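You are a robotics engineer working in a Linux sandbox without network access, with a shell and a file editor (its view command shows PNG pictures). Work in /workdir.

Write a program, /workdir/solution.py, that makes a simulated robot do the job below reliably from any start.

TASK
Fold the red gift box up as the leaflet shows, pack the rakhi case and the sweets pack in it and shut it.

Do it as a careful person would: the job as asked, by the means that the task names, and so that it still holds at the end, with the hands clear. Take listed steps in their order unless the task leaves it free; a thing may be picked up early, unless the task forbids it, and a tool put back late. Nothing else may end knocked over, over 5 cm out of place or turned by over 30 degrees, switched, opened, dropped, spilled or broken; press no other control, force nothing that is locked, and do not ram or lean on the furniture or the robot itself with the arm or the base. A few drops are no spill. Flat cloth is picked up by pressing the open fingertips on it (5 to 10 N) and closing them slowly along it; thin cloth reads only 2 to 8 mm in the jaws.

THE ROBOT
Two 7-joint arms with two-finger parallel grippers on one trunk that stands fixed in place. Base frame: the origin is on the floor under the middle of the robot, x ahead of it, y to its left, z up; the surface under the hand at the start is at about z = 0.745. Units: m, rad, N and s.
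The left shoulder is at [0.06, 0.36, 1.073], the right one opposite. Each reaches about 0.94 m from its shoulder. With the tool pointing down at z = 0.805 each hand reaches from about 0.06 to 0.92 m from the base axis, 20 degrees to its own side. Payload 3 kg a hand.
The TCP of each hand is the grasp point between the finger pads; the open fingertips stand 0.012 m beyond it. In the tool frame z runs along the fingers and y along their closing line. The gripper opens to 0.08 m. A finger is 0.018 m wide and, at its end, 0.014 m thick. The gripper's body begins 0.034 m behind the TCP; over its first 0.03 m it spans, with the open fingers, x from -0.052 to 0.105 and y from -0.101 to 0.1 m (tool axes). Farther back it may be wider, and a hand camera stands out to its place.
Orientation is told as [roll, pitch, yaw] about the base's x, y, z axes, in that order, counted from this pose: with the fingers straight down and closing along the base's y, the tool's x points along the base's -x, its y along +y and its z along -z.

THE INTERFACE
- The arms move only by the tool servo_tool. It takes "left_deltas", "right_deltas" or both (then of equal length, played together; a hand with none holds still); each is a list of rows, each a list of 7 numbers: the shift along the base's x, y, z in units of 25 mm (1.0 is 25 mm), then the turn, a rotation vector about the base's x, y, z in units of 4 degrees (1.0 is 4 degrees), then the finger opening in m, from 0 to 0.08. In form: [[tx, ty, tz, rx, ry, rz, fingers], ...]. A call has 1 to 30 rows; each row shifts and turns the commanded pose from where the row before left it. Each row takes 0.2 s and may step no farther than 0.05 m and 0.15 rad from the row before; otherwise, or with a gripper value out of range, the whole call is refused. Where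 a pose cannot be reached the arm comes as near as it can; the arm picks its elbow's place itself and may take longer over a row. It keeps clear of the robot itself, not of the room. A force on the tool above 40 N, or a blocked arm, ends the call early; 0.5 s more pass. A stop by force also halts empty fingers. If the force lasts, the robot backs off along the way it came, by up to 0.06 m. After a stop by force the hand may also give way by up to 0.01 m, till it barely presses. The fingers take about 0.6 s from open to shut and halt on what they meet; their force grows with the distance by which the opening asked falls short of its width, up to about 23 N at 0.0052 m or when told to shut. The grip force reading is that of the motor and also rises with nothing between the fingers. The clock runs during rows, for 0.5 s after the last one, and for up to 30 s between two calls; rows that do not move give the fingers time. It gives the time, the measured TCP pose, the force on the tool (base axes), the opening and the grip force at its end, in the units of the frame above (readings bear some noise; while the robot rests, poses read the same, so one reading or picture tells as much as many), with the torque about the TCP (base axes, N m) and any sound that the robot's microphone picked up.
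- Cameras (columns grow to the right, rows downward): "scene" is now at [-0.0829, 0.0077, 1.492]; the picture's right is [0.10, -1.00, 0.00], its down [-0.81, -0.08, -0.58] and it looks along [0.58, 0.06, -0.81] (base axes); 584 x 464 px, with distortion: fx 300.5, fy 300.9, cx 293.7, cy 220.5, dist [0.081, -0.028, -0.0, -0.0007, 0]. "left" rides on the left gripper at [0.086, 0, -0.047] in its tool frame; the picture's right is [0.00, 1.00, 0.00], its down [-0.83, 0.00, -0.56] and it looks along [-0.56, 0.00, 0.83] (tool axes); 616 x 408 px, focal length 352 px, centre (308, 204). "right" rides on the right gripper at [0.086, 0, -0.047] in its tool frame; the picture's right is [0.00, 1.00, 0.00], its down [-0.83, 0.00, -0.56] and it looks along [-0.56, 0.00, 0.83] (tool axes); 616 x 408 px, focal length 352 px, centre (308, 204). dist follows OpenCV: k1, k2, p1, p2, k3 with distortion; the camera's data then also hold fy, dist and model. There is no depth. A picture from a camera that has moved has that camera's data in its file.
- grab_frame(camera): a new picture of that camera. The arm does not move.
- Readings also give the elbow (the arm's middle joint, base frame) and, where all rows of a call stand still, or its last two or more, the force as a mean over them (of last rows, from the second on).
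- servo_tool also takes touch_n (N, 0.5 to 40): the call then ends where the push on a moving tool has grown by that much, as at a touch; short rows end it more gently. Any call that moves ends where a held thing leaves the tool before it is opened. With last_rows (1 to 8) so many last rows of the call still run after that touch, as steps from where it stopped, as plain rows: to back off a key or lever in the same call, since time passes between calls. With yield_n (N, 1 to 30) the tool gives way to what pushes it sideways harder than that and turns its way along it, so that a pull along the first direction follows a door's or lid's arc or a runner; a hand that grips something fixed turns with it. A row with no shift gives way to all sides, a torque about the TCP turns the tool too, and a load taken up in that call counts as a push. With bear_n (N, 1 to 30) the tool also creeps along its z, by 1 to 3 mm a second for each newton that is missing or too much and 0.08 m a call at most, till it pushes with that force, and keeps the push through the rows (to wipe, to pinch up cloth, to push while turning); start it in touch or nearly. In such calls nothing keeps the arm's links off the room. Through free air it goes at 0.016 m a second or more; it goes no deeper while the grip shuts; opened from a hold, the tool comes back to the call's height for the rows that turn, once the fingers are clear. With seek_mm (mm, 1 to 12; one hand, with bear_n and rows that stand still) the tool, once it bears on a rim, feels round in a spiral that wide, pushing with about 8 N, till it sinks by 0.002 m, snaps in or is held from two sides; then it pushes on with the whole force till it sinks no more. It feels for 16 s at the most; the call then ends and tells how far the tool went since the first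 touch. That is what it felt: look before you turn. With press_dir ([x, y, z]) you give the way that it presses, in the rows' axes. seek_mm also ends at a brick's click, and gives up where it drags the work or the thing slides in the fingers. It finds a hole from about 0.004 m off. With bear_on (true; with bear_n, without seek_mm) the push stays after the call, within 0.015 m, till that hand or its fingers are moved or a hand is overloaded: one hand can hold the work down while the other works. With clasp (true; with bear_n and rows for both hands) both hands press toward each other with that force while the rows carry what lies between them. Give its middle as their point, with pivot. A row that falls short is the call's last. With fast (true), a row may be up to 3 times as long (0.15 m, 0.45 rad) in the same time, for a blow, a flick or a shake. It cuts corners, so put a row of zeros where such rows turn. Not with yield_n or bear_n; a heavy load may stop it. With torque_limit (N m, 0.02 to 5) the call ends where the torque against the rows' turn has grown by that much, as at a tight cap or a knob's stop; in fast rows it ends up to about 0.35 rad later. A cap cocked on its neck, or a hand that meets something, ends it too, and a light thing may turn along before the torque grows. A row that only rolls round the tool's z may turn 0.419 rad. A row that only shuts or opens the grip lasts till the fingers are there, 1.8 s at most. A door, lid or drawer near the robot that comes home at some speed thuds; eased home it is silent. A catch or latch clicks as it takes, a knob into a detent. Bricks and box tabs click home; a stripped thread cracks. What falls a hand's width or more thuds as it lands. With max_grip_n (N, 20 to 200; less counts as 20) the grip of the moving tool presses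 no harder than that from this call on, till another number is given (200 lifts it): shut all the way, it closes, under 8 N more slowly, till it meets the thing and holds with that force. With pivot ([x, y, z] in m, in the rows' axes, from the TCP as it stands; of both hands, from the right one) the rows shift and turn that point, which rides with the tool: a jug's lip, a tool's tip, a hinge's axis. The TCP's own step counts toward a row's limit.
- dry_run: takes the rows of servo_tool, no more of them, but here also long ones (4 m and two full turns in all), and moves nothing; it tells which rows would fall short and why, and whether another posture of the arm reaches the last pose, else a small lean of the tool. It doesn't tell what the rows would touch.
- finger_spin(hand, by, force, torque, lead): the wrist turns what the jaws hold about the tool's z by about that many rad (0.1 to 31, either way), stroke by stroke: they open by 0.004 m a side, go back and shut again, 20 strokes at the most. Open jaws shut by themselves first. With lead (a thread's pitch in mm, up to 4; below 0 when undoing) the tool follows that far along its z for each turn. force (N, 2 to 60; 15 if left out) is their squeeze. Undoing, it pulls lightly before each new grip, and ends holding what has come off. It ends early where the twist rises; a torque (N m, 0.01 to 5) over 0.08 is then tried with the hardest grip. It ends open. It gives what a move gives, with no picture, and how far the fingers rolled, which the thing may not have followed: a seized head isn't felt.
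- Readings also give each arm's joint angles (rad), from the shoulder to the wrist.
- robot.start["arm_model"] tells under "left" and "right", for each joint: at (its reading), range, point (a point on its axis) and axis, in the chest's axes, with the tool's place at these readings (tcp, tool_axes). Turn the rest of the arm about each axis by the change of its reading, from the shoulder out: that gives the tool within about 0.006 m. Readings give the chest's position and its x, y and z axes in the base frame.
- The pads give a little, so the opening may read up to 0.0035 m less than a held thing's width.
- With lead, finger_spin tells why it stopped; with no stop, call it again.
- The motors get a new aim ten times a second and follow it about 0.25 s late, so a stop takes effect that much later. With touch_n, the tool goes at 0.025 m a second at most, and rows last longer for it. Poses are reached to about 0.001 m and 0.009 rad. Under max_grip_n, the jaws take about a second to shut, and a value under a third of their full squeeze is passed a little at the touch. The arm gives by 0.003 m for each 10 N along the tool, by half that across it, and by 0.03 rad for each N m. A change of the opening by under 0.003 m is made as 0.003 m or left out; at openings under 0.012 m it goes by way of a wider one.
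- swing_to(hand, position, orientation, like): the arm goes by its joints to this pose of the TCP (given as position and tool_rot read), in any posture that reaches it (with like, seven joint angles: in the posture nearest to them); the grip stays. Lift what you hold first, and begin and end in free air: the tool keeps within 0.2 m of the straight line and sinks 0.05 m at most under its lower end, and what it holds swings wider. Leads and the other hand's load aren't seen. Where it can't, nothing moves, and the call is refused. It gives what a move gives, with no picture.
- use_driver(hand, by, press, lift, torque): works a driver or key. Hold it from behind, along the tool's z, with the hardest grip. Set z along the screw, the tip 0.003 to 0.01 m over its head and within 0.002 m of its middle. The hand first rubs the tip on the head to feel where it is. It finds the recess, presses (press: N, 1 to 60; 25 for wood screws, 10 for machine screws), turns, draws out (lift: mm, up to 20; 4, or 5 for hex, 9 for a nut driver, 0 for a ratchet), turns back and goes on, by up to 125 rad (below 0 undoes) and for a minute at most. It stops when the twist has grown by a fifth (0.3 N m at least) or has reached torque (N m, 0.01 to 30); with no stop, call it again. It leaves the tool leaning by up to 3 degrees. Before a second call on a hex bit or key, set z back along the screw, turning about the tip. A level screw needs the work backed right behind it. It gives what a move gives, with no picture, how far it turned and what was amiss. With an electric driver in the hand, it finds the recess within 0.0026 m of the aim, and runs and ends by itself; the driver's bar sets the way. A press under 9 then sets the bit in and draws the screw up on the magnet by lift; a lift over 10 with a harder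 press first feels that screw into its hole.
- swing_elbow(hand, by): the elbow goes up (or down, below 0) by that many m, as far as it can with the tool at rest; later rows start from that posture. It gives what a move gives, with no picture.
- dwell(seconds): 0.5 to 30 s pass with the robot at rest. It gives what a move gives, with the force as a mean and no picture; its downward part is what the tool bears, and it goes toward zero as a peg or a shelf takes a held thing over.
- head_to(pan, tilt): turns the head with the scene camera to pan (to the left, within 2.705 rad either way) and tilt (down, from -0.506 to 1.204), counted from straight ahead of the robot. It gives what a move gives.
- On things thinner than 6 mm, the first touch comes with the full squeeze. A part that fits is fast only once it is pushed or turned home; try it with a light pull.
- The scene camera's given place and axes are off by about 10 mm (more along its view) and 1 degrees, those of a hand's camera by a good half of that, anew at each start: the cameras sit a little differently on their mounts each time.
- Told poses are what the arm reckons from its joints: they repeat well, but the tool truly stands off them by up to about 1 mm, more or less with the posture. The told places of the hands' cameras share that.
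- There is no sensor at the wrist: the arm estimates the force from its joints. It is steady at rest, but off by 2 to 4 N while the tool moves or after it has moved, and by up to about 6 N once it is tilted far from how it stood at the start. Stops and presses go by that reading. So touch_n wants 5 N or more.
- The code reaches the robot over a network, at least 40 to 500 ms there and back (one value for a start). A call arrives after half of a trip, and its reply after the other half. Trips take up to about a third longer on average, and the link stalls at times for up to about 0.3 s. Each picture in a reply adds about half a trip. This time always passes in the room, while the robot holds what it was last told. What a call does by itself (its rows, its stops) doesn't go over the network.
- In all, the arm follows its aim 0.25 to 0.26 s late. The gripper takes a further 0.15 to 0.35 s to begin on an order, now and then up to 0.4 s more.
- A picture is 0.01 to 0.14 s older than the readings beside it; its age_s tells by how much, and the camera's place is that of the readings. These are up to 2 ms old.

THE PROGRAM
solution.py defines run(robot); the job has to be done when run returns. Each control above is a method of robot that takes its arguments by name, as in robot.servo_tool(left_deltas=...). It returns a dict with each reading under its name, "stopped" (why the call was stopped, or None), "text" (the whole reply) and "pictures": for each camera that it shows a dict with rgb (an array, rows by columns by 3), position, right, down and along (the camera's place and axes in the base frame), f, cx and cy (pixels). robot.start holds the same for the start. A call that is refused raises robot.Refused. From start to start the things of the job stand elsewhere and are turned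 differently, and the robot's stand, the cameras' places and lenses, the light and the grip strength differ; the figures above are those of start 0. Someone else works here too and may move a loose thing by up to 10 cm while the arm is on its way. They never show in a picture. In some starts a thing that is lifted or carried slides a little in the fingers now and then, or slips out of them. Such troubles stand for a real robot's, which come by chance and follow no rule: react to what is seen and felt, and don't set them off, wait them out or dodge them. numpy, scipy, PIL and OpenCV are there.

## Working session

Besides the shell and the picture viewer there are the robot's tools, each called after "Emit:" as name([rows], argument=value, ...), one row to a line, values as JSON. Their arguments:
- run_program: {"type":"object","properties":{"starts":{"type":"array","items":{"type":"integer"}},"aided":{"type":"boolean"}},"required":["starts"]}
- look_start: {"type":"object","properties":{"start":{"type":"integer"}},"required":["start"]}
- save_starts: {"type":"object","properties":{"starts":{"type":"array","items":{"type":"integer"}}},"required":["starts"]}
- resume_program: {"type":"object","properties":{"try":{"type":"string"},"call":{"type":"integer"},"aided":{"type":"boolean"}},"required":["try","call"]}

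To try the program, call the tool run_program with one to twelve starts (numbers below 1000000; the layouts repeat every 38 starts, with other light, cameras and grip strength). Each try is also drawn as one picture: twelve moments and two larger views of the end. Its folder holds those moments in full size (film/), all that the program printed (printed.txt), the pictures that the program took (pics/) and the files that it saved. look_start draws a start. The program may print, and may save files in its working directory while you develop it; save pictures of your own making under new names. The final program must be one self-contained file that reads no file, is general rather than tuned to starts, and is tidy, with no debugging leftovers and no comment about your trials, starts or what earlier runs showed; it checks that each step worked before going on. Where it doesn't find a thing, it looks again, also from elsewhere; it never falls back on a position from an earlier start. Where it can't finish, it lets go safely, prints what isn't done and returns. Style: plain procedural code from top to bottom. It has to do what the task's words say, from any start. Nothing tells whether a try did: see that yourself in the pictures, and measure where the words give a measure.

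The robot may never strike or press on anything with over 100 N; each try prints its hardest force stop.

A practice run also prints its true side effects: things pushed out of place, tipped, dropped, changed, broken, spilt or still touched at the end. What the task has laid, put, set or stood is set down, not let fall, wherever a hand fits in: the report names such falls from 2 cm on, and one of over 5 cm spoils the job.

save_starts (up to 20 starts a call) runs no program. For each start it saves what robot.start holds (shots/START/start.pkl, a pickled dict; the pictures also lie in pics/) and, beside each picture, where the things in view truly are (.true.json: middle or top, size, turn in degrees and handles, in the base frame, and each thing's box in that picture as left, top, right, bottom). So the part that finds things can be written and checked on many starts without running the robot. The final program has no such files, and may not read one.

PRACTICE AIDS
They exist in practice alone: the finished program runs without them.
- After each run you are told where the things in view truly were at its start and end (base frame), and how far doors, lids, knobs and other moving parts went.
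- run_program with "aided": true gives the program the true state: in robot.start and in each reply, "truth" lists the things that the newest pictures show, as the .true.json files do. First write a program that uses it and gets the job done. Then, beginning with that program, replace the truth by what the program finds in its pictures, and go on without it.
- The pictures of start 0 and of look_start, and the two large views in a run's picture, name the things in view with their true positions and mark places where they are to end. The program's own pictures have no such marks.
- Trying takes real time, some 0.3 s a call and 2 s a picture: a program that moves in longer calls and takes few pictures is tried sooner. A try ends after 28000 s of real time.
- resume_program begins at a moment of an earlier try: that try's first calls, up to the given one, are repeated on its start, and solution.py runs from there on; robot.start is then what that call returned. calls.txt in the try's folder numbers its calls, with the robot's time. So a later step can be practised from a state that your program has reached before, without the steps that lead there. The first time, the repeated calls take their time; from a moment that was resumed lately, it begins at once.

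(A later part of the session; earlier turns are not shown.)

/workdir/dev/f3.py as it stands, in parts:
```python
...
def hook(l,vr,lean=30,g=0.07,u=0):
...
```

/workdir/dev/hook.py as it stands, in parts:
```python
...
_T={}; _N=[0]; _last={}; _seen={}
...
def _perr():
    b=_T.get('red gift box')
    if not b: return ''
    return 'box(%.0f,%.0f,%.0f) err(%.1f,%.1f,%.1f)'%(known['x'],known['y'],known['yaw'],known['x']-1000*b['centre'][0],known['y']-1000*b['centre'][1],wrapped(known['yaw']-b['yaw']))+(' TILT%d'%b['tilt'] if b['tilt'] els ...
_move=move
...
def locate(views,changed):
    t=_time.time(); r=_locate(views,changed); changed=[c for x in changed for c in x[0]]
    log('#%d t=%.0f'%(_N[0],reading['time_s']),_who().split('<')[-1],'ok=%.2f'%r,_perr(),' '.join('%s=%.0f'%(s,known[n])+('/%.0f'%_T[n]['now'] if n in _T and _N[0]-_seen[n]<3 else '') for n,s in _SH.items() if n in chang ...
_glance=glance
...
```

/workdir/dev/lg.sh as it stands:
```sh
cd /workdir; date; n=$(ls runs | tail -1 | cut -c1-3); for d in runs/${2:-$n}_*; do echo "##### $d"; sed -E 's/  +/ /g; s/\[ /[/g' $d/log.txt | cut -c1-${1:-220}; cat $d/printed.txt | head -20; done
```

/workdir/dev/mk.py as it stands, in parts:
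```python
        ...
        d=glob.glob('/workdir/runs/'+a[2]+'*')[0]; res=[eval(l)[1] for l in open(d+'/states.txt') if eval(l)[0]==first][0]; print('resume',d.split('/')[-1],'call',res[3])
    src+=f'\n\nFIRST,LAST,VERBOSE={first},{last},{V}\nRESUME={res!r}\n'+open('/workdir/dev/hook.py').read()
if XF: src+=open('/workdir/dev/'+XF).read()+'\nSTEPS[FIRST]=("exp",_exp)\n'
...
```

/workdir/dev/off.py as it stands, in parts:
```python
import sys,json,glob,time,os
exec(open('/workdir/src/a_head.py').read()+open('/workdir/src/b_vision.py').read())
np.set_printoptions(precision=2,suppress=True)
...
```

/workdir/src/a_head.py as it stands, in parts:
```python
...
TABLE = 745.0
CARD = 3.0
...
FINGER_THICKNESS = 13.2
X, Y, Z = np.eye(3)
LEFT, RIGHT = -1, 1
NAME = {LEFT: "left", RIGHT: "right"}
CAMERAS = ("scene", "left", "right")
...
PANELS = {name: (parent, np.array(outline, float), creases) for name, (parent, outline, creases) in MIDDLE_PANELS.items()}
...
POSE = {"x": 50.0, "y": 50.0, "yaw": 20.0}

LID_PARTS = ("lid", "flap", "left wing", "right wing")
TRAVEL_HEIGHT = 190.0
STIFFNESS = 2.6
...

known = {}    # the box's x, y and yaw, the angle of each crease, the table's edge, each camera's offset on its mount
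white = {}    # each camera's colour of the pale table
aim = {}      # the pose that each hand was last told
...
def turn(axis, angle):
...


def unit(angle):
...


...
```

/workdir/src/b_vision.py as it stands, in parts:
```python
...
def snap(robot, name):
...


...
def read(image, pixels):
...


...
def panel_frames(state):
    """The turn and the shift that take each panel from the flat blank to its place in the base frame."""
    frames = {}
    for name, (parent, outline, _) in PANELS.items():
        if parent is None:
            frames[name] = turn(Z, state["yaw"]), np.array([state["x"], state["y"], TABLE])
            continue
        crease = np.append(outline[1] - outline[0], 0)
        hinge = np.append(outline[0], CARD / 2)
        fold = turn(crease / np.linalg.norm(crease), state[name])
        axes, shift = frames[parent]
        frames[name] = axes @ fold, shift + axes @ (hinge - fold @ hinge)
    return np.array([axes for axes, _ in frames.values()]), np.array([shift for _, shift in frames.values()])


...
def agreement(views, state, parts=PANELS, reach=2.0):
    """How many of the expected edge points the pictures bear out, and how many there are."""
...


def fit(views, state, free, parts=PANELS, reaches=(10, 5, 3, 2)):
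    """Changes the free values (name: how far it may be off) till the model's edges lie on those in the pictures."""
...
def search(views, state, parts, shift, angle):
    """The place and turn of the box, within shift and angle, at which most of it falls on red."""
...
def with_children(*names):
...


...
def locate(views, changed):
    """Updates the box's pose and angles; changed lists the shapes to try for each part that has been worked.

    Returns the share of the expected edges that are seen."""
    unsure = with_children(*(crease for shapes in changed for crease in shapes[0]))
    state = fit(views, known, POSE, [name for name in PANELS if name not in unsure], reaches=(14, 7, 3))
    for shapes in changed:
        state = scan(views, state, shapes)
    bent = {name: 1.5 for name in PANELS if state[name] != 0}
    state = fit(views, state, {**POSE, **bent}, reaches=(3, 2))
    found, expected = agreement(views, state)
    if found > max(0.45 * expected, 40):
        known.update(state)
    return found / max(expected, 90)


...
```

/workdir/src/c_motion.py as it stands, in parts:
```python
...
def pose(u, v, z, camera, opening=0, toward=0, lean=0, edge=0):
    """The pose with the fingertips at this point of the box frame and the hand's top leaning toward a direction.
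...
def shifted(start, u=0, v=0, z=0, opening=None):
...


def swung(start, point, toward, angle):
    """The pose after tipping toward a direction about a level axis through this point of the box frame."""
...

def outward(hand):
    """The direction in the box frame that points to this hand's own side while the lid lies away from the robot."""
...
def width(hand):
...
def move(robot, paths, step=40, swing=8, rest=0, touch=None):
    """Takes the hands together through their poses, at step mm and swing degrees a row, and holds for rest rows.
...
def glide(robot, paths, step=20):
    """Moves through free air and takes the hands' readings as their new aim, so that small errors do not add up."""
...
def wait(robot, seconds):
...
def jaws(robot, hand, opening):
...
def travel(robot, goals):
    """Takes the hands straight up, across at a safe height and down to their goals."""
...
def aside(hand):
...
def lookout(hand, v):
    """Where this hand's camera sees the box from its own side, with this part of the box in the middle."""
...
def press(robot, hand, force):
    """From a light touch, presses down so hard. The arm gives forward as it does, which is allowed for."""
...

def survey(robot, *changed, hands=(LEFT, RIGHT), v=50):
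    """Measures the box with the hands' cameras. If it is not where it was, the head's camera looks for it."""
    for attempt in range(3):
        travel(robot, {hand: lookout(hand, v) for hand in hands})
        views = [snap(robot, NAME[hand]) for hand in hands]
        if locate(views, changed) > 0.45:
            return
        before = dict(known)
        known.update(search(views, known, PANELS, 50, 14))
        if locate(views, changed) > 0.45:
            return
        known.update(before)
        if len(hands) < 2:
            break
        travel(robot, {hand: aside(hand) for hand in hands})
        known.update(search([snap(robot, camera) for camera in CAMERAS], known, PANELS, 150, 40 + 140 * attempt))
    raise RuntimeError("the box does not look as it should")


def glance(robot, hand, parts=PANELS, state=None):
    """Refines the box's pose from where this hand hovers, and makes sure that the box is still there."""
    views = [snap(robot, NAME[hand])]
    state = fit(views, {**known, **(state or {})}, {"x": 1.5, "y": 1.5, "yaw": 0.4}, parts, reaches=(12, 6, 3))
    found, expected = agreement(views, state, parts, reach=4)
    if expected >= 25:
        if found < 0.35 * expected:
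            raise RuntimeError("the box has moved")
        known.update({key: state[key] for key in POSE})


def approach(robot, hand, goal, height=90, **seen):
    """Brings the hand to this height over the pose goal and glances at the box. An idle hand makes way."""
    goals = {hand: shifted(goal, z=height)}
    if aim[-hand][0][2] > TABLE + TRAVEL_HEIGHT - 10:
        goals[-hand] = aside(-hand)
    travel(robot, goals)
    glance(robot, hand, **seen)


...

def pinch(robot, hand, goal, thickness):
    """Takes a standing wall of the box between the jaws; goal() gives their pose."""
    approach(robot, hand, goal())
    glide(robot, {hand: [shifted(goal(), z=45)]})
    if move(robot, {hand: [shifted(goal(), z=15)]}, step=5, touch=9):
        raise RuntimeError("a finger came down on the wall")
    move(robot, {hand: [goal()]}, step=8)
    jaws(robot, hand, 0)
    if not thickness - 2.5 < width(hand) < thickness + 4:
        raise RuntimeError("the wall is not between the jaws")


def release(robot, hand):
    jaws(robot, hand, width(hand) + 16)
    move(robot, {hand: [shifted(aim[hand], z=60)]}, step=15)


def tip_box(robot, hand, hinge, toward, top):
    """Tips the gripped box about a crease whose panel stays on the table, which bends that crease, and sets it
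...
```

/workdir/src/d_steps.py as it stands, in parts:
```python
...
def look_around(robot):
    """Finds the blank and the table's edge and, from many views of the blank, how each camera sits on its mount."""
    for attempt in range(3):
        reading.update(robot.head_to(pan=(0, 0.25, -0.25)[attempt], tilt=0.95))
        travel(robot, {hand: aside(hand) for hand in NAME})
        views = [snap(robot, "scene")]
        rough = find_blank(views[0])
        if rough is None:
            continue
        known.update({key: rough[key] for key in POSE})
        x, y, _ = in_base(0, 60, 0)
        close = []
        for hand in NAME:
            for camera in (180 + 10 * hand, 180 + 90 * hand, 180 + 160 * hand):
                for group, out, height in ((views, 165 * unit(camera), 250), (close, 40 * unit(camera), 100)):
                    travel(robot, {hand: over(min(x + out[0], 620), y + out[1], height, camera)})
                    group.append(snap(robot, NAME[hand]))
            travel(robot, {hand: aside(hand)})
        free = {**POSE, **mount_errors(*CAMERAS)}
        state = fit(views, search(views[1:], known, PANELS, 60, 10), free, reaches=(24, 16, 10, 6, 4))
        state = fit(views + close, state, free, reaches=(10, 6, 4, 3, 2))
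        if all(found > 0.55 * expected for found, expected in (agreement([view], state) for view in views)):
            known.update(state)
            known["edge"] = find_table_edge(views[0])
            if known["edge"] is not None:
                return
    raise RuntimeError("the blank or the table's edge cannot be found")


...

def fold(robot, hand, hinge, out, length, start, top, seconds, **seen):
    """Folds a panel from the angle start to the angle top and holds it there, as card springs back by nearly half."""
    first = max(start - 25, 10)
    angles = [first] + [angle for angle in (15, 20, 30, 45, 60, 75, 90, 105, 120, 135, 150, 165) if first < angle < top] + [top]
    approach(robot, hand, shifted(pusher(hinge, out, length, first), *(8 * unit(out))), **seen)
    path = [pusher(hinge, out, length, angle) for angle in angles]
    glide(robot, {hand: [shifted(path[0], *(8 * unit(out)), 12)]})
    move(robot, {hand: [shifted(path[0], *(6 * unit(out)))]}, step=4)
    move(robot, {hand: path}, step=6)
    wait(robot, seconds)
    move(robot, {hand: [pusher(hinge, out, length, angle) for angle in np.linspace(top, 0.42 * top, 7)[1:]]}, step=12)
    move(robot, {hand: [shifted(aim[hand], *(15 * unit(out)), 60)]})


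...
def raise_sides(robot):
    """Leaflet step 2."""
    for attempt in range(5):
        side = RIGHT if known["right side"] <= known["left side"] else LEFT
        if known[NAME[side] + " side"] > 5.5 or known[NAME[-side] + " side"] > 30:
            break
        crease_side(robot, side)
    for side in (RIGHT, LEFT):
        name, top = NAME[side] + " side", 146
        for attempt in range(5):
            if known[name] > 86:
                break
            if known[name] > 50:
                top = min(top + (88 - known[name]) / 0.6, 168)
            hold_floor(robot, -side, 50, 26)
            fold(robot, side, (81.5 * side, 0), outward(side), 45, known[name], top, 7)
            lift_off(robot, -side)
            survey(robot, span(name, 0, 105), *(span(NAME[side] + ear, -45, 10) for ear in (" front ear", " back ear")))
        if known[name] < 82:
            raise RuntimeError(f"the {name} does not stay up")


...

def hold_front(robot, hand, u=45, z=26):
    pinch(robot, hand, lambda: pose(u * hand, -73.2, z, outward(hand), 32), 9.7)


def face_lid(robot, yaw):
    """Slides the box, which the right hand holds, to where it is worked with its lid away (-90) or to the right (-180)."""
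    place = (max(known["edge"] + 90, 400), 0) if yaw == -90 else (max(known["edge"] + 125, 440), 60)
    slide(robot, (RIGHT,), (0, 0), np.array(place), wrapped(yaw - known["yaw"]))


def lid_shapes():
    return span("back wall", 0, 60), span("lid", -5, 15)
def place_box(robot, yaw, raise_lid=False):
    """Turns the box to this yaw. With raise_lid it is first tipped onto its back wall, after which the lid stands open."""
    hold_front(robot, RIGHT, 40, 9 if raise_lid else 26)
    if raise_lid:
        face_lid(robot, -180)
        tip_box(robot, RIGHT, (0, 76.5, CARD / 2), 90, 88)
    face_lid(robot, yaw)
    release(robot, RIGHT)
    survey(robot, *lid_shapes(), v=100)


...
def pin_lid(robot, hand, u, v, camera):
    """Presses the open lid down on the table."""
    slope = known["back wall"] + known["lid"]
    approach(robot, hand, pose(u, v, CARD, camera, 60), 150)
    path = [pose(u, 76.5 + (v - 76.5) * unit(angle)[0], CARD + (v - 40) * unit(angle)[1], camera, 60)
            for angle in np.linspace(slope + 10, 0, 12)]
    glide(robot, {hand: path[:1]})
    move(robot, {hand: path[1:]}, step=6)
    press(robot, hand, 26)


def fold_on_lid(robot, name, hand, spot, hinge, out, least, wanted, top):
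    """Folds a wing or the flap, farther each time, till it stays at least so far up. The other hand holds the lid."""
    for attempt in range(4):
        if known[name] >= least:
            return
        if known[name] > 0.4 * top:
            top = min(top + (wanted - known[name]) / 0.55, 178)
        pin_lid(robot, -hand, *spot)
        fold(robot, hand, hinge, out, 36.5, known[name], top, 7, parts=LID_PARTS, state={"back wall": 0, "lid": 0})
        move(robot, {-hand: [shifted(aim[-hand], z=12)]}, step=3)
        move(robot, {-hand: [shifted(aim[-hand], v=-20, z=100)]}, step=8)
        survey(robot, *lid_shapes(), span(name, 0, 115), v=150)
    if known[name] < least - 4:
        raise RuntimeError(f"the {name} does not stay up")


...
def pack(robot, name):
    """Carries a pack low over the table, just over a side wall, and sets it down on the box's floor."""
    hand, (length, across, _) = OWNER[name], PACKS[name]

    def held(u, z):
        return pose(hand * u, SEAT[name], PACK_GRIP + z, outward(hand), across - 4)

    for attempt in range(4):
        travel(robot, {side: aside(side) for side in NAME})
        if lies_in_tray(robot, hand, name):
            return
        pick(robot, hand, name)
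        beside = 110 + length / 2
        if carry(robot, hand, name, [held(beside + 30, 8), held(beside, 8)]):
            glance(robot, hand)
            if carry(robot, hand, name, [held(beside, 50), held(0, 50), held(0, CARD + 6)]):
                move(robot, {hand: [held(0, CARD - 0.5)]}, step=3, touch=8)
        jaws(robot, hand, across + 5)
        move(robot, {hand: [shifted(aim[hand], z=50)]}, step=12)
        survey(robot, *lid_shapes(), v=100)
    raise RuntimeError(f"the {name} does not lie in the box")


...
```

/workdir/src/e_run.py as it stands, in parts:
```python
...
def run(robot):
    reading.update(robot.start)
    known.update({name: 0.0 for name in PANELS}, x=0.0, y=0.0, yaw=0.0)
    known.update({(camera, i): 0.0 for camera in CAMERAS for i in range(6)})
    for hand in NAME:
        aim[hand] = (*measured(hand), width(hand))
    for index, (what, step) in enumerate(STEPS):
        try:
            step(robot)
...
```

```bash
cd /workdir && bash dev/lg.sh 170 | sed -E 's/ w0.0//; s/ q \[[^]]*\]//; s/ off \[[^]]*\]//' | grep -v "#[0-9]* slide"
```

```text
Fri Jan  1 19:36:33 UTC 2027
##### runs/068_start28
== step 4 turn_ears_in t=385 call=177
#203 t=449 survey ok=0.92 box(454,5,-92) err(-0.2,-0.1,0.3) LS=88/88 LFE=85/84 LBE=94/88 0.7s
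 #210 glance right [1.4 0.4 0.1] box(455,5,-92) err(0.7,0.1,0.3)
#229 t=515 survey ok=0.89 box(454,4,-91) err(-0.1,0.2,-0.4) RS=89/89 RFE=84/84 LBE=94/88 RBE=85/87 1.0s
== step 5 roll_front t=515 call=229
 #241 tip_box r[55.5 35.2 104.9] F[-0.5 3.5 3.1] w2.9 LS=88 RS=89 LFE=101 RFE=84 LBE=88 RBE=90 FW=32 WT=2
 #242 tip_box r[55. 56.3 74.1] F[0.4 0.2 -0.9] w2.7 LFE=84 FW=19
 #245 tip_box r[54.8 74.9 22.2] F[1.6 2.6 2.3] w2.7 FW=14
#250 t=557 survey ok=0.87 box(455,3,-91) err(-0.3,-0.0,0.1) LBE=94/88 FW=14/14 WT=1/1 IW=1/1 0.9s
 #258 roll_front r[54.1 -223.5 21.5] F[0.1 0.6 -0.4] w39.8 RBE=88
 #260 roll_front r[54.8 -72.2 28.7] F[-0.6 3.2 8.2] w40.1 LS=91 RS=91 LFE=93 RFE=93 FW=91 WT=98 IW=40
 #261 roll_front r[55. -70.4 8.9] F[-0.7 4.2 5.1] w40.1 LFE=90 RFE=90 IW=57
 #262 roll_front r[54.7 -68.3 7.1] F[1.1 2.2 2.4] w34.5 
 #263 roll_front r[54.5 -66.7 7.1] F[1.1 4.3 3.7] w28.1 FW=89 IW=60
 #264 roll_front r[54.3 -67.1 7.4] F[1.3 6. 4. ] w24.8 WT=96 IW=62
 #265 roll_front r[54.3 -70.2 8.2] F[-2.9 5.5 3.3] w20.2 WT=84 IW=81
 #266 roll_front r[54.3 -72.5 8.8] F[-0. 3.1 5.7] w14.5 WT=72 IW=100
 #269 roll_front l[-58.1 -71.8 61.4] F[-1. 0.3 2.1] IW=102
 #270 roll_front l[-57.7 -71.6 49.5] F[-0.8 -0.6 0.6] 
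 NOTE #273 jaws<roll_front heard: click, click
#283 t=630 survey ok=0.90 box(452,2,-90) err(0.2,0.1,-0.4) LFE=84/90 RFE=84/90 LBE=94/88 FW=88/89 WT=90/88 IW=90/92 1.1s
== step 6 crease_lid t=630 call=283
#295 t=652 survey ok=0.90 box(400,-1,-90) err(-0.5,0.2,-0.4) LFE=84/90 RFE=84/90 LBE=94/88 WT=90/87 BW=-0/-0 LID=0/0 0.8s
 #307 tip_box l[-14.9 -74.6 106.6] F[-3. 1.6 1.5] w9.5 RW=38
 #308 tip_box l[-40. -74.6 76.3] F[-0.9 -2.8 2.4] w9.5 RW=23
 #311 tip_box l[-60.2 -74.2 20.8] F[-0.2 0.3 2.7] w9.5 RW=18
#316 t=695 survey ok=0.92 box(399,-1,-90) err(-0.6,-0.2,-0.4) LFE=84/90 RFE=84/90 LBE=94/88 WT=90/86 RW=18/18 0.7s
 #318 glance left [-1.2 0. 0.1] box(398,-1,-90) err(-1.8,-0.2,-0.3)
 #328 tip_box l[-60.5 -19.3 187. ] F[-1. 2.6 -4.2] w9.5 LID=2 FL=30
 #329 tip_box l[-60.3 -51.6 123.8] F[-1.6 2. -0.5] w9.5 FL=18
 #332 tip_box l[-60.4 -74.1 19.6] F[-0.6 -0.1 1.8] w9.5 FL=14
#337 t=742 survey ok=0.92 box(399,-1,-90) err(-0.5,0.0,-0.5) LFE=84/90 RFE=84/90 LBE=93/88 WT=90/86 FL=15/14 0.3s
 #349 tip_box r[15. -74. 107.2] F[4.4 2.4 2.5] w9.5 WT=86 IW=95 LW=38
 #350 tip_box r[40.1 -74.5 76.5] F[3.2 -0.5 1.8] w9.5 LW=22
 #353 tip_box r[61. -73.5 20.7] F[1.1 1.2 3.7] w9.5 LID=-0 LW=18
#358 t=785 survey ok=0.92 box(399,-0,-91) err(0.5,-0.4,0.4) LFE=84/90 RFE=84/90 LBE=93/88 WT=90/85 LW=18/18 0.4s
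== step 7 raise_back t=785 call=358
 #368 tip_box r[40.1 78.7 152.5] F[-2. 0.1 2. ] w9.4 RBE=89 FW=90 BW=85
 #369 tip_box r[40.5 -8.2 126.1] F[-1.7 0.3 1.2] w9.4 RBE=87 BW=52
 #370 tip_box r[39.9 -73.3 10.3] F[-1.5 1.4 0.5] w9.4 BW=35
#377 t=837 survey ok=0.88 box(401,-2,-90) err(0.7,-0.6,-0.1) LFE=84/90 RFE=84/90 LBE=93/87 WT=90/84 BW=35/35 LID=-0/-0 0.8s
== step 8 fold_wings t=837 call=377
 #380 pin_lid l[-50.1 164.5 116.7] F[-0.3 -0.1 1. ] w59.8 
 #381 pin_lid l[-50. 200.3 3. ] F[0.6 -0.1 1.8] w59.7 BW=33
 #384 glance right [1.6 -0. 0.1] box(402,-2,-90) err(-12.4,-0.6,0.0) TILT33
#396 t=885 survey ok=0.08 box(402,-2,-90) err(-10.4,0.4,0.0) TILT33 LFE=84/90 RFE=84/90 LBE=93/87 WT=90/85 IW=90/94 BW=35 LID=-0/-0 RW=18/95 0.9s
#396 t=885 survey ok=0.12 box(389,28,-104) err(-22.9,29.6,-14.0) TILT33 LFE=84/90 RFE=84/90 LBE=93/87 WT=90/85 IW=90/94 BW=35 LID=-0/-0 RW=18/95 0.9s
#403 t=897 survey ok=0.12 box(527,6,-87) err(114.6,7.5,2.7) TILT33 RFE=84/90 LBE=93/87 WT=90/85 BW=35/33 LID=-0/-0 RW=18/95 1.1s
#403 t=897 survey ok=0.10 box(510,6,-90) err(98.0,7.5,-0.1) TILT33 RFE=84/90 LBE=93/87 WT=90/85 BW=35/33 LID=-0/-0 RW=18/95 0.9s
#410 t=909 survey ok=0.12 box(553,9,95) err(141.4,11.1,-174.5) TILT33 LFE=84/90 RFE=84/90 LBE=93/87 WT=90/85 IW=90/94 BW=35/33 LID=-0 RW=18/95 1.0s
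#410 t=909 survey ok=0.13 box(541,5,93) err(128.9,6.9,-177.3) TILT33 LFE=84/90 RFE=84/90 LBE=93/87 WT=90/85 IW=90/94 BW=35/33 LID=-0 RW=18/95 1.0s
FAIL RuntimeError('the box does not look as it should')
END box(553,9,95) err(141.4,11.1,-174.5) TILT33 LS=89 RS=90 LFE=90 RFE=90 LBE=87 RBE=87 FW=89 WT=85 IW=94 BW=33 LID=-0 LW=18 RW=95 FL=14 edge 241.0
Stopped while folding the wings: the box does not look as it should. Not done: folding the wings, folding the flap, packing the gifts, shutting the lid, end.
```

View /workdir/runs/068_start28/film/11_924s.png

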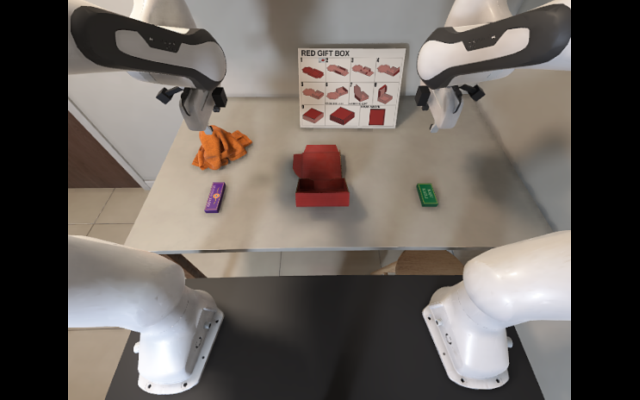

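```bash
cd /workdir && python3 - <<'E'
p='src/b_vision.py'; s=open(p).read()
s=s.replace('''        if parent is None:
            frames[name] = turn(Z, state["yaw"]), np.array([state["x"], state["y"], TABLE])
            continue
''','''        if parent is None:
            axes, rock = turn(Z, state["yaw"]), turn(X, -state["rocked"] * state["back wall"])
            frames[name] = axes @ rock, (state["x"], state["y"], TABLE) + axes @ (BACK_CREASE - rock @ BACK_CREASE)
            continue
''')
s=s.replace('''    unsure = with_children(*(crease for shapes in changed for crease in shapes[0]))
    state = fit(views, known, POSE, [name for name in PANELS if name not in unsure], reaches=(14, 7, 3))
''','''    if known["rocked"]:
        changed = [shapes for shapes in changed if "back wall" not in shapes[0]]
    unsure = with_children(*(crease for shapes in changed for crease in shapes[0]))
    free = {**POSE, "back wall": 3.0} if known["rocked"] else POSE
    state = fit(views, known, free, [name for name in PANELS if name not in unsure], reaches=(14, 7, 3))
''')
open(p,'w').write(s)

p='src/a_head.py'; s=open(p).read()
s=s.replace('X, Y, Z = np.eye(3)\n','X, Y, Z = np.eye(3)\nBACK_CREASE = np.array([0, 76.5, CARD / 2])\n')
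s=s.replace('''known = {}    # the box's x, y and yaw, the angle of each crease, the table's edge, each camera's offset on its mount
''','''# What has been measured: the box's x, y and yaw, the angle of each crease, whether the box has rocked back onto its
# open lid, the table's edge, and each camera's offset on its mount.
known = {}
''')
open(p,'w').write(s)

p='src/c_motion.py'; s=open(p).read()
a=s.index('def survey'); b=s.index('def glance')
s=s[:a]+'''def survey(robot, *changed, hands=(LEFT, RIGHT), v=50):
    """Measures the box with the hands' cameras. If it is not where it was, the head's camera looks for it."""
    rests = (known["rocked"], 1 - known["rocked"]) if known["back wall"] > 15 else (0,)
    for attempt in range(3):
        travel(robot, {hand: lookout(hand, v) for hand in hands})
        views = [snap(robot, NAME[hand]) for hand in hands]
        before = dict(known)
        for shifted_away in (False, True):
            for rocked in rests:
                known.update(before, rocked=rocked)
                if shifted_away:
                    known.update(search(views, known, PANELS, 50, 14))
                if locate(views, changed) > 0.55:
                    return
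        known.update(before)
        travel(robot, {hand: aside(hand) for hand in hands})
        known.update(search([snap(robot, camera) for camera in CAMERAS], known, PANELS, 150, 40 + 70 * attempt))
    raise RuntimeError("the box does not look as it should")


'''+s[b:]
s=s.replace('''def glance(robot, hand, parts=PANELS, state=None):
    """Refines the box's pose from where this hand hovers, and makes sure that the box is still there."""
    views = [snap(robot, NAME[hand])]
    state = fit(views, {**known, **(state or {})}, {"x": 1.5, "y": 1.5, "yaw": 0.4}, parts, reaches=(12, 6, 3))
    found, expected = agreement(views, state, parts, reach=4)''','''def glance(robot, hand):
    """Refines the box's pose from where this hand hovers, and makes sure that the box is still there."""
    views = [snap(robot, NAME[hand])]
    state = fit(views, known, {"x": 1.5, "y": 1.5, "yaw": 0.4}, reaches=(12, 6, 3))
    found, expected = agreement(views, state, reach=4)''')
s=s.replace("def approach(robot, hand, goal, height=90, **seen):","def approach(robot, hand, goal, height=90):").replace("glance(robot, hand, **seen)","glance(robot, hand)")
a=s.index('def pinch'); b=s.index('def release')
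s=s[:a]+'''def backed(goal, distance):
    return goal[0] - distance * goal[1][:, 2], *goal[1:]


def pinch(robot, hand, goal, thickness):
    """Takes a standing wall of the box between the jaws; goal() gives their pose."""
    approach(robot, hand, backed(goal(), 50), 40)
    glide(robot, {hand: [backed(goal(), 45)]})
    if move(robot, {hand: [backed(goal(), 12)]}, step=5, touch=9):
        raise RuntimeError("a finger came down on the wall")
    move(robot, {hand: [goal()]}, step=8)
    jaws(robot, hand, 0)
    if not thickness - 2.5 < width(hand) < thickness + 4:
        raise RuntimeError("the wall is not between the jaws")


'''+s[b:]
s=s.replace('''def survey(robot, *changed, hands=(LEFT, RIGHT), v=50):''','''def survey(robot, *changed, v=50):''').replace("for hand in hands})\n        views = [snap(robot, NAME[hand]) for hand in hands]","for hand in NAME})\n        views = [snap(robot, name) for name in NAME.values()]").replace("travel(robot, {hand: aside(hand) for hand in hands})","travel(robot, {hand: aside(hand) for hand in NAME})")
open(p,'w').write(s)

p='src/b_vision.py'; s=open(p).read()
s=s.replace("if found > max(0.45 * expected, 40):\n        known.update(state)\n    return found / max(expected, 90)","known.update(state)\n    return found / max(expected, 90)")
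open(p,'w').write(s)

p='src/d_steps.py'; s=open(p).read()
s=s.replace("start, top, seconds, **seen):","start, top):").replace("*(8 * unit(out))), **seen)","*(8 * unit(out))))").replace("wait(robot, seconds)","wait(robot, 7)")
s=s.replace("45, known[name], top, 7)","45, known[name], top)").replace(''', top, 7, parts=LID_PARTS, state={"back wall": 0, "lid": 0})''',", top)")
s=s.replace('''def hold_front(robot, hand, u=45, z=26):
    pinch(robot, hand, lambda: pose(u * hand, -73.2, z, outward(hand), 32), 9.7)
''','''def hold_front(robot, hand, u=45, z=26):
    """Grips the front wall, and sets the tray down on its floor if it has rocked back."""
    def grip(angle):
        return swung(pose(u * hand, -73.2, z, outward(hand), 32), BACK_CREASE, 90, angle)

    rock = known["rocked"] * known["back wall"]
    pinch(robot, hand, lambda: grip(rock), 9.7)
    if rock:
        move(robot, {hand: [shifted(grip(angle), opening=0) for angle in np.linspace(rock, 0, 10)]}, step=12, rest=2)
        known["rocked"] = 0
''')
s=s.replace("tip_box(robot, RIGHT, (0, 76.5, CARD / 2), 90, 88)","tip_box(robot, RIGHT, BACK_CREASE, 90, 88)")
s=s.replace('''    """Presses the open lid down on the table."""
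    slope = known["back wall"] + known["lid"]
''','''    """Presses the open lid down on the table; the tray rocks up as it goes."""
    slope = 0 if known["rocked"] else known["back wall"] + known["lid"]
''')
s=s.replace('''    move(robot, {hand: path[1:]}, step=6)
    press(robot, hand, 26)''','''    move(robot, {hand: path[1:]}, step=6)
    known["rocked"] = 1
    press(robot, hand, 26)''')
s=s.replace('''        move(robot, {-hand: [shifted(aim[-hand], z=12)]}, step=3)
        move(robot, {-hand: [shifted(aim[-hand], v=-20, z=100)]}, step=8)
''','''        move(robot, {-hand: [shifted(aim[-hand], z=14)]}, step=3)
        move(robot, {-hand: [shifted(aim[-hand], z=100)]}, step=12)
''')
open(p,'w').write(s)
p='src/a_head.py'; s=open(p).read()
s=s.replace('LID_PARTS = ("lid", "flap", "left wing", "right wing")\n','')
open(p,'w').write(s)
p='src/e_run.py'; s=open(p).read()
s=s.replace("x=0.0, y=0.0, yaw=0.0)","x=0.0, y=0.0, yaw=0.0, rocked=0)")
open(p,'w').write(s)
p='dev/hook.py'; s=open(p).read()
s=s.replace("    return 'box(%.0f,%.0f,%.0f) err(%.1f,%.1f,%.1f)'%(known['x'],known['y'],known['yaw'],known['x']-1000*b['centre'][0],known['y']-1000*b['centre'][1],","    c=panel_frames(known)[1][0]\n    return 'box(%.0f,%.0f,%.0f) err(%.1f,%.1f,%.1f)'%(known['x'],known['y'],known['yaw'],c[0]-1000*b['centre'][0],c[1]-1000*b['centre'][1],")
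s=s.replace("abs(_T[n]['now']-known[n])>3))","abs(_T[n]['now']-known[n])>7))")
open(p,'w').write(s)
E
python3 dev/mk.py 8 99 068 -v hold_front,pack,carry,shut_lid
```

```text
resume 068_start28 call 377
```

Emit:
resume_program(try="068_start28", call=377, aided=true)

```text
start 28: the program ran to its end; ended at 1260 s after 176 calls; force stops 0; side effects: none; picture: runs/069_start28/film.png
truly, at the start (base frame, m): red gift box middle [0.448, -0.031, 0.746], turned -123.0 degrees; rakhi case middle [0.478, 0.246, 0.754], turned 172.0 degrees; red gift box inside top [0.45, -0.032, 0.748], turned -123.0 degrees; sweets pack middle [0.444, -0.319, 0.754], turned -96.0 degrees; red gift box right lid wing middle [0.563, -0.216, 0.746], turned to 0.0 degrees (shut 90.0, open 0.0); red gift box left side middle [0.504, 0.056, 0.746], turned to 0.0 degrees (shut 90.0, open 0.0); red gift box left back ear middle [0.587, 0.003, 0.746], turned to 0.0 degrees (shut 90.0, open 0.0); red gift box left front ear middle [0.419, 0.111, 0.746], turned to -0.0 degrees (shut 90.0, open 0.0); red gift box right back ear middle [0.476, -0.172, 0.746], turned to 0.0 degrees (shut 90.0, open 0.0); red gift box lid flap middle [0.687, -0.183, 0.746], turned to 0.0 degrees (shut 90.0, open 0.0); red gift box lid middle [0.611, -0.135, 0.746], turned to 0.0 degrees (shut 90.0, open 0.0); red gift box left lid wing middle [0.664, -0.058, 0.746], turned to 0.0 degrees (shut 90.0, open 0.0); red gift box back wall middle [0.532, -0.085, 0.746], turned to -0.0 degrees (shut 90.0, open 0.0); orange t-shirt middle [0.671, 0.405, 0.777], its own corners (two of the hem, then the upper outer ends) [[0.592, 0.4, 0.746], [0.664, 0.408, 0.746], [0.72, 0.306, 0.746],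 [0.616, 0.482, 0.746]], the middle of its top edge [0.755, 0.382, 0.75], 20% lying open; red gift box front wall middle [0.365, 0.022, 0.746], turned to -0.0 degrees (shut 90.0, open 0.0); red gift box right side middle [0.392, -0.119, 0.746], turned to 0.0 degrees (shut 90.0, open 0.0)
truly, at the end (base frame, m): red gift box wall top middle [0.438, 0.136, 0.792], turned to 82.8 degrees (shut 90.0, open 0.0); red gift box lid flap middle [0.438, 0.127, 0.776], turned to 87.6 degrees (shut 90.0, open 0.0); red gift box front wall middle [0.438, 0.139, 0.769], turned to 89.4 degrees (shut 90.0, open 0.0); red gift box inner wall middle [0.438, 0.132, 0.77], turned to 96.2 degrees (shut 90.0, open 0.0); red gift box back wall middle [0.439, -0.016, 0.769], turned to 87.1 degrees (shut 90.0, open 0.0); red gift box lid middle [0.439, 0.055, 0.793], turned to 91.7 degrees (shut 90.0, open 0.0); red gift box right lid wing middle [0.363, 0.057, 0.776], turned to 94.8 degrees (shut 90.0, open 0.0); red gift box left lid wing middle [0.514, 0.059, 0.776], turned to 94.4 degrees (shut 90.0, open 0.0); red gift box left side middle [0.52, 0.063, 0.769], turned to 89.4 degrees (shut 90.0, open 0.0); red gift box right side middle [0.357, 0.061, 0.769], turned to 89.9 degrees (shut 90.0, open 0.0); orange t-shirt middle [0.671, 0.405, 0.777], its own corners (two of the hem, then the upper outer ends) [[0.592, 0.4, 0.746], [0.664, 0.408, 0.746], [0.72, 0.306, 0.746], [0.616, 0.482, 0.746]], the middle of its top edge [0.755, 0.382, 0.75], 20% lying open
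truly, parts that move: red gift box right lid wing turns from 90 (shut) to 0 (open) degrees: 0 at the start, 0 to 161 on the way, 94.8 at the end; red gift box left side turns from 90 (shut) to 0 (open) degrees: 0 at the start, 0 to 90.6 on the way, 89.4 at the end; red gift box left back ear turns from 90 (shut) to 0 (open) degrees: 0 at the start, -14.1 to 156.2 on the way, 89.3 at the end; red gift box left front ear turns from 90 (shut) to 0 (open) degrees: -0 at the start, -14.1 to 148.8 on the way, 89.6 at the end; red gift box right back ear turns from 90 (shut) to 0 (open) degrees: 0 at the start, -16.6 to 154.5 on the way, 89.4 at the end; red gift box lid flap turns from 90 (shut) to 0 (open) degrees: 0 at the start, 0 to 107 on the way, 87.6 at the end; red gift box lid turns from 90 (shut) to 0 (open) degrees: 0 at the start, -1.1 to 91.7 on the way, 91.7 at the end; red gift box left lid wing turns from 90 (shut) to 0 (open) degrees: 0 at the start, 0 to 160.4 on the way, 94.4 at the end
```

```bash
cd /workdir && ls && bash dev/lg.sh 170 | tail -80
```

```text
dev
pics
runs
shots
solution.py
src
start0
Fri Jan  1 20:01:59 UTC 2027
##### runs/069_start28
== step 8 fold_wings t=838 call=377
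 #384 glance right [1.6 -0.5 0.2] box(402,-2,-90) err(1.8,-0.9,0.1) TILT33
#396 t=886 survey ok=0.88 box(400,-2,-90) err(-0.8,0.5,-0.1) TILT33 BW=33 LID=-0/-0 RW=96/96 0.7s
#415 t=933 survey ok=0.89 box(398,-1,-90) err(-0.3,-0.4,-0.1) TILT33 BW=33 LID=0/-0 LW=96/95 0.7s
== step 9 fold_flap t=933 call=415
 #422 hold_front r[39.9 -73. 27.3] F[3. 1.3 5.7] w9.5 LS=89 RS=90 LFE=90 RFE=90 LBE=87 RBE=87 FW=90 WT=84 IW=96 BW=34 LW=95 RW=96 FL=13
#430 t=967 survey ok=0.90 box(438,59,-180) err(-1.1,-1.0,-0.1) BW=33 LID=-0/-1 0.7s
#449 t=1015 survey ok=0.88 box(436,58,-180) err(-0.7,0.2,-0.2) TILT33 BW=32 LID=0 FL=62/62 0.6s
 #451 glance right [1.2 -1.3 0. ] box(437,57,-180) err(0.5,-1.2,-0.2) TILT33
 #456 hold_front r[39.9 -73. 10. ] F[-1.5 0.7 4. ] w9.4 FL=62
#468 t=1065 survey ok=0.92 box(400,-2,-90) err(-0.1,0.0,-0.1) BW=38/38 LID=-0/-0 0.9s
== step 10 pack_all t=1065 call=468
 #471 pack left rakhi case None 
 #473 pack scene rakhi case [441. 377.4 0.2] [1. 2.4]
 #475 pack left rakhi case [439.3 374.8 -0.1] [-0.7 -0.2]
 #477 pack left rakhi case [439.4 374.7 -0.2] [-0.6 -0.3]
 #482 carry l[-170. -25.3 13.8] F[-0.7 -0.2 0.7] w41.0 BW=38
 #484 carry l[-0.4 -25. 14.6] F[0.3 0.2 1. ] w41.0 
 #485 pack l[-0.1 -24.6 8.5] F[-0.4 0.4 1.1] w41.0 
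 #487 pack l[-0.9 -25.2 58.2] F[0. -0.3 0.6] w46.9 
#491 t=1112 survey ok=0.90 box(393,-2,-90) err(-0.2,0.3,0.0) BW=37/37 LID=-0/-1 0.8s
 #494 pack left rakhi case [372. 8.3 90.9] [-1. 10.3]
 #497 pack right sweets pack None 
 #499 pack scene sweets pack [438.6 -374.1 1.3] [-2.4 0.9]
 #501 pack right sweets pack [441.4 -375.2 -0.3] [0.4 -0.2]
 #503 pack right sweets pack [441.3 -374.8 -0.2] [0.3 0.2]
 #508 carry r[155.2 41.2 13.7] F[3.1 -0.3 1.1] w49.3 
 #510 carry r[1.2 41.5 14.5] F[2.1 1.4 -1.8] w49.3 
 #511 pack r[0.8 41.4 8.5] F[1.9 -0.5 1.3] w49.3 
 #513 pack r[1.4 41.7 58.6] F[1.8 0.8 1.5] w55.3 BW=36
#517 t=1166 survey ok=0.92 box(394,-2,-90) err(0.1,0.4,0.1) BW=37/36 LID=-0/-1 0.8s
 #520 pack right sweets pack [434.8 0.9 90.2] [-0.2 4.9]
== step 11 shut_lid t=1173 call=520
#533 t=1201 survey ok=0.86 box(438,60,-179) err(-0.7,-1.0,0.7) BW=34 LID=3/-1 1.9s
 #536 shut_lid r[0. 304.5 58.4] F[-0.8 1.9 1.8] w70.0 l[0.3 -99. 27.4] F[1. -0.7 0.7] w50.0 
 #537 shut_lid l[-0.5 -87.2 27.5] F[0.3 -0.8 -0.1] w50.0 
 #539 shut_lid r[-0.6 61. 74.4] F[-1.9 -0.1 2.6] w70.2 LBE=90 RBE=90 BW=90 LID=44
 #540 shut_lid l[-0.3 -133.8 59.4] F[0.5 -0.8 0.1] w50.0 
 #541 shut_lid r[0.1 47.5 51.9] F[-2.8 -0.3 1.2] w70.0 LID=67
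 #542 shut_lid l[0.4 -92.9 77.8] F[0.1 -2.2 0.8] w50.0 
 #543 shut_lid l[0.1 -71.1 62.4] F[0.8 -3.1 0.7] w50.0 BW=89 LID=71 FL=100
 #544 shut_lid r[-0.3 48.3 44.5] F[-1.7 1.9 2.2] w70.2 l[-0.1 -73. 55.6] F[0.2 -3.5 1.1] w50.0 LID=79 FL=95
 #545 shut_lid l[0.2 -112.3 65.4] F[0.8 -0.1 0.4] w50.0 BW=86 FL=92
 #546 shut_lid r[0.2 48.2 31.4] F[-1.1 2.1 3. ] w70.2 LID=92 FL=88
 #548 shut_lid r[0.2 54.5 42.7] F[-1.8 -0.4 2.2] w70.0 
 #549 shut_lid r[0. 94.4 72.4] F[-2.2 0.7 2.6] w70.0 
#553 t=1258 survey ok=0.90 box(438,62,-179) err(-1.1,0.2,-0.3) BW=88/87 LID=88/92 2.0s
== step 12 <lambda> t=1258 call=553
END box(438,62,-179) err(-1.1,0.2,-0.3) LS=89 RS=90 LFE=90 RFE=90 LBE=89 RBE=89 FW=89 WT=83 IW=96 BW=87 LID=92 LW=94 RW=95 FL=88 edge 241.0
```

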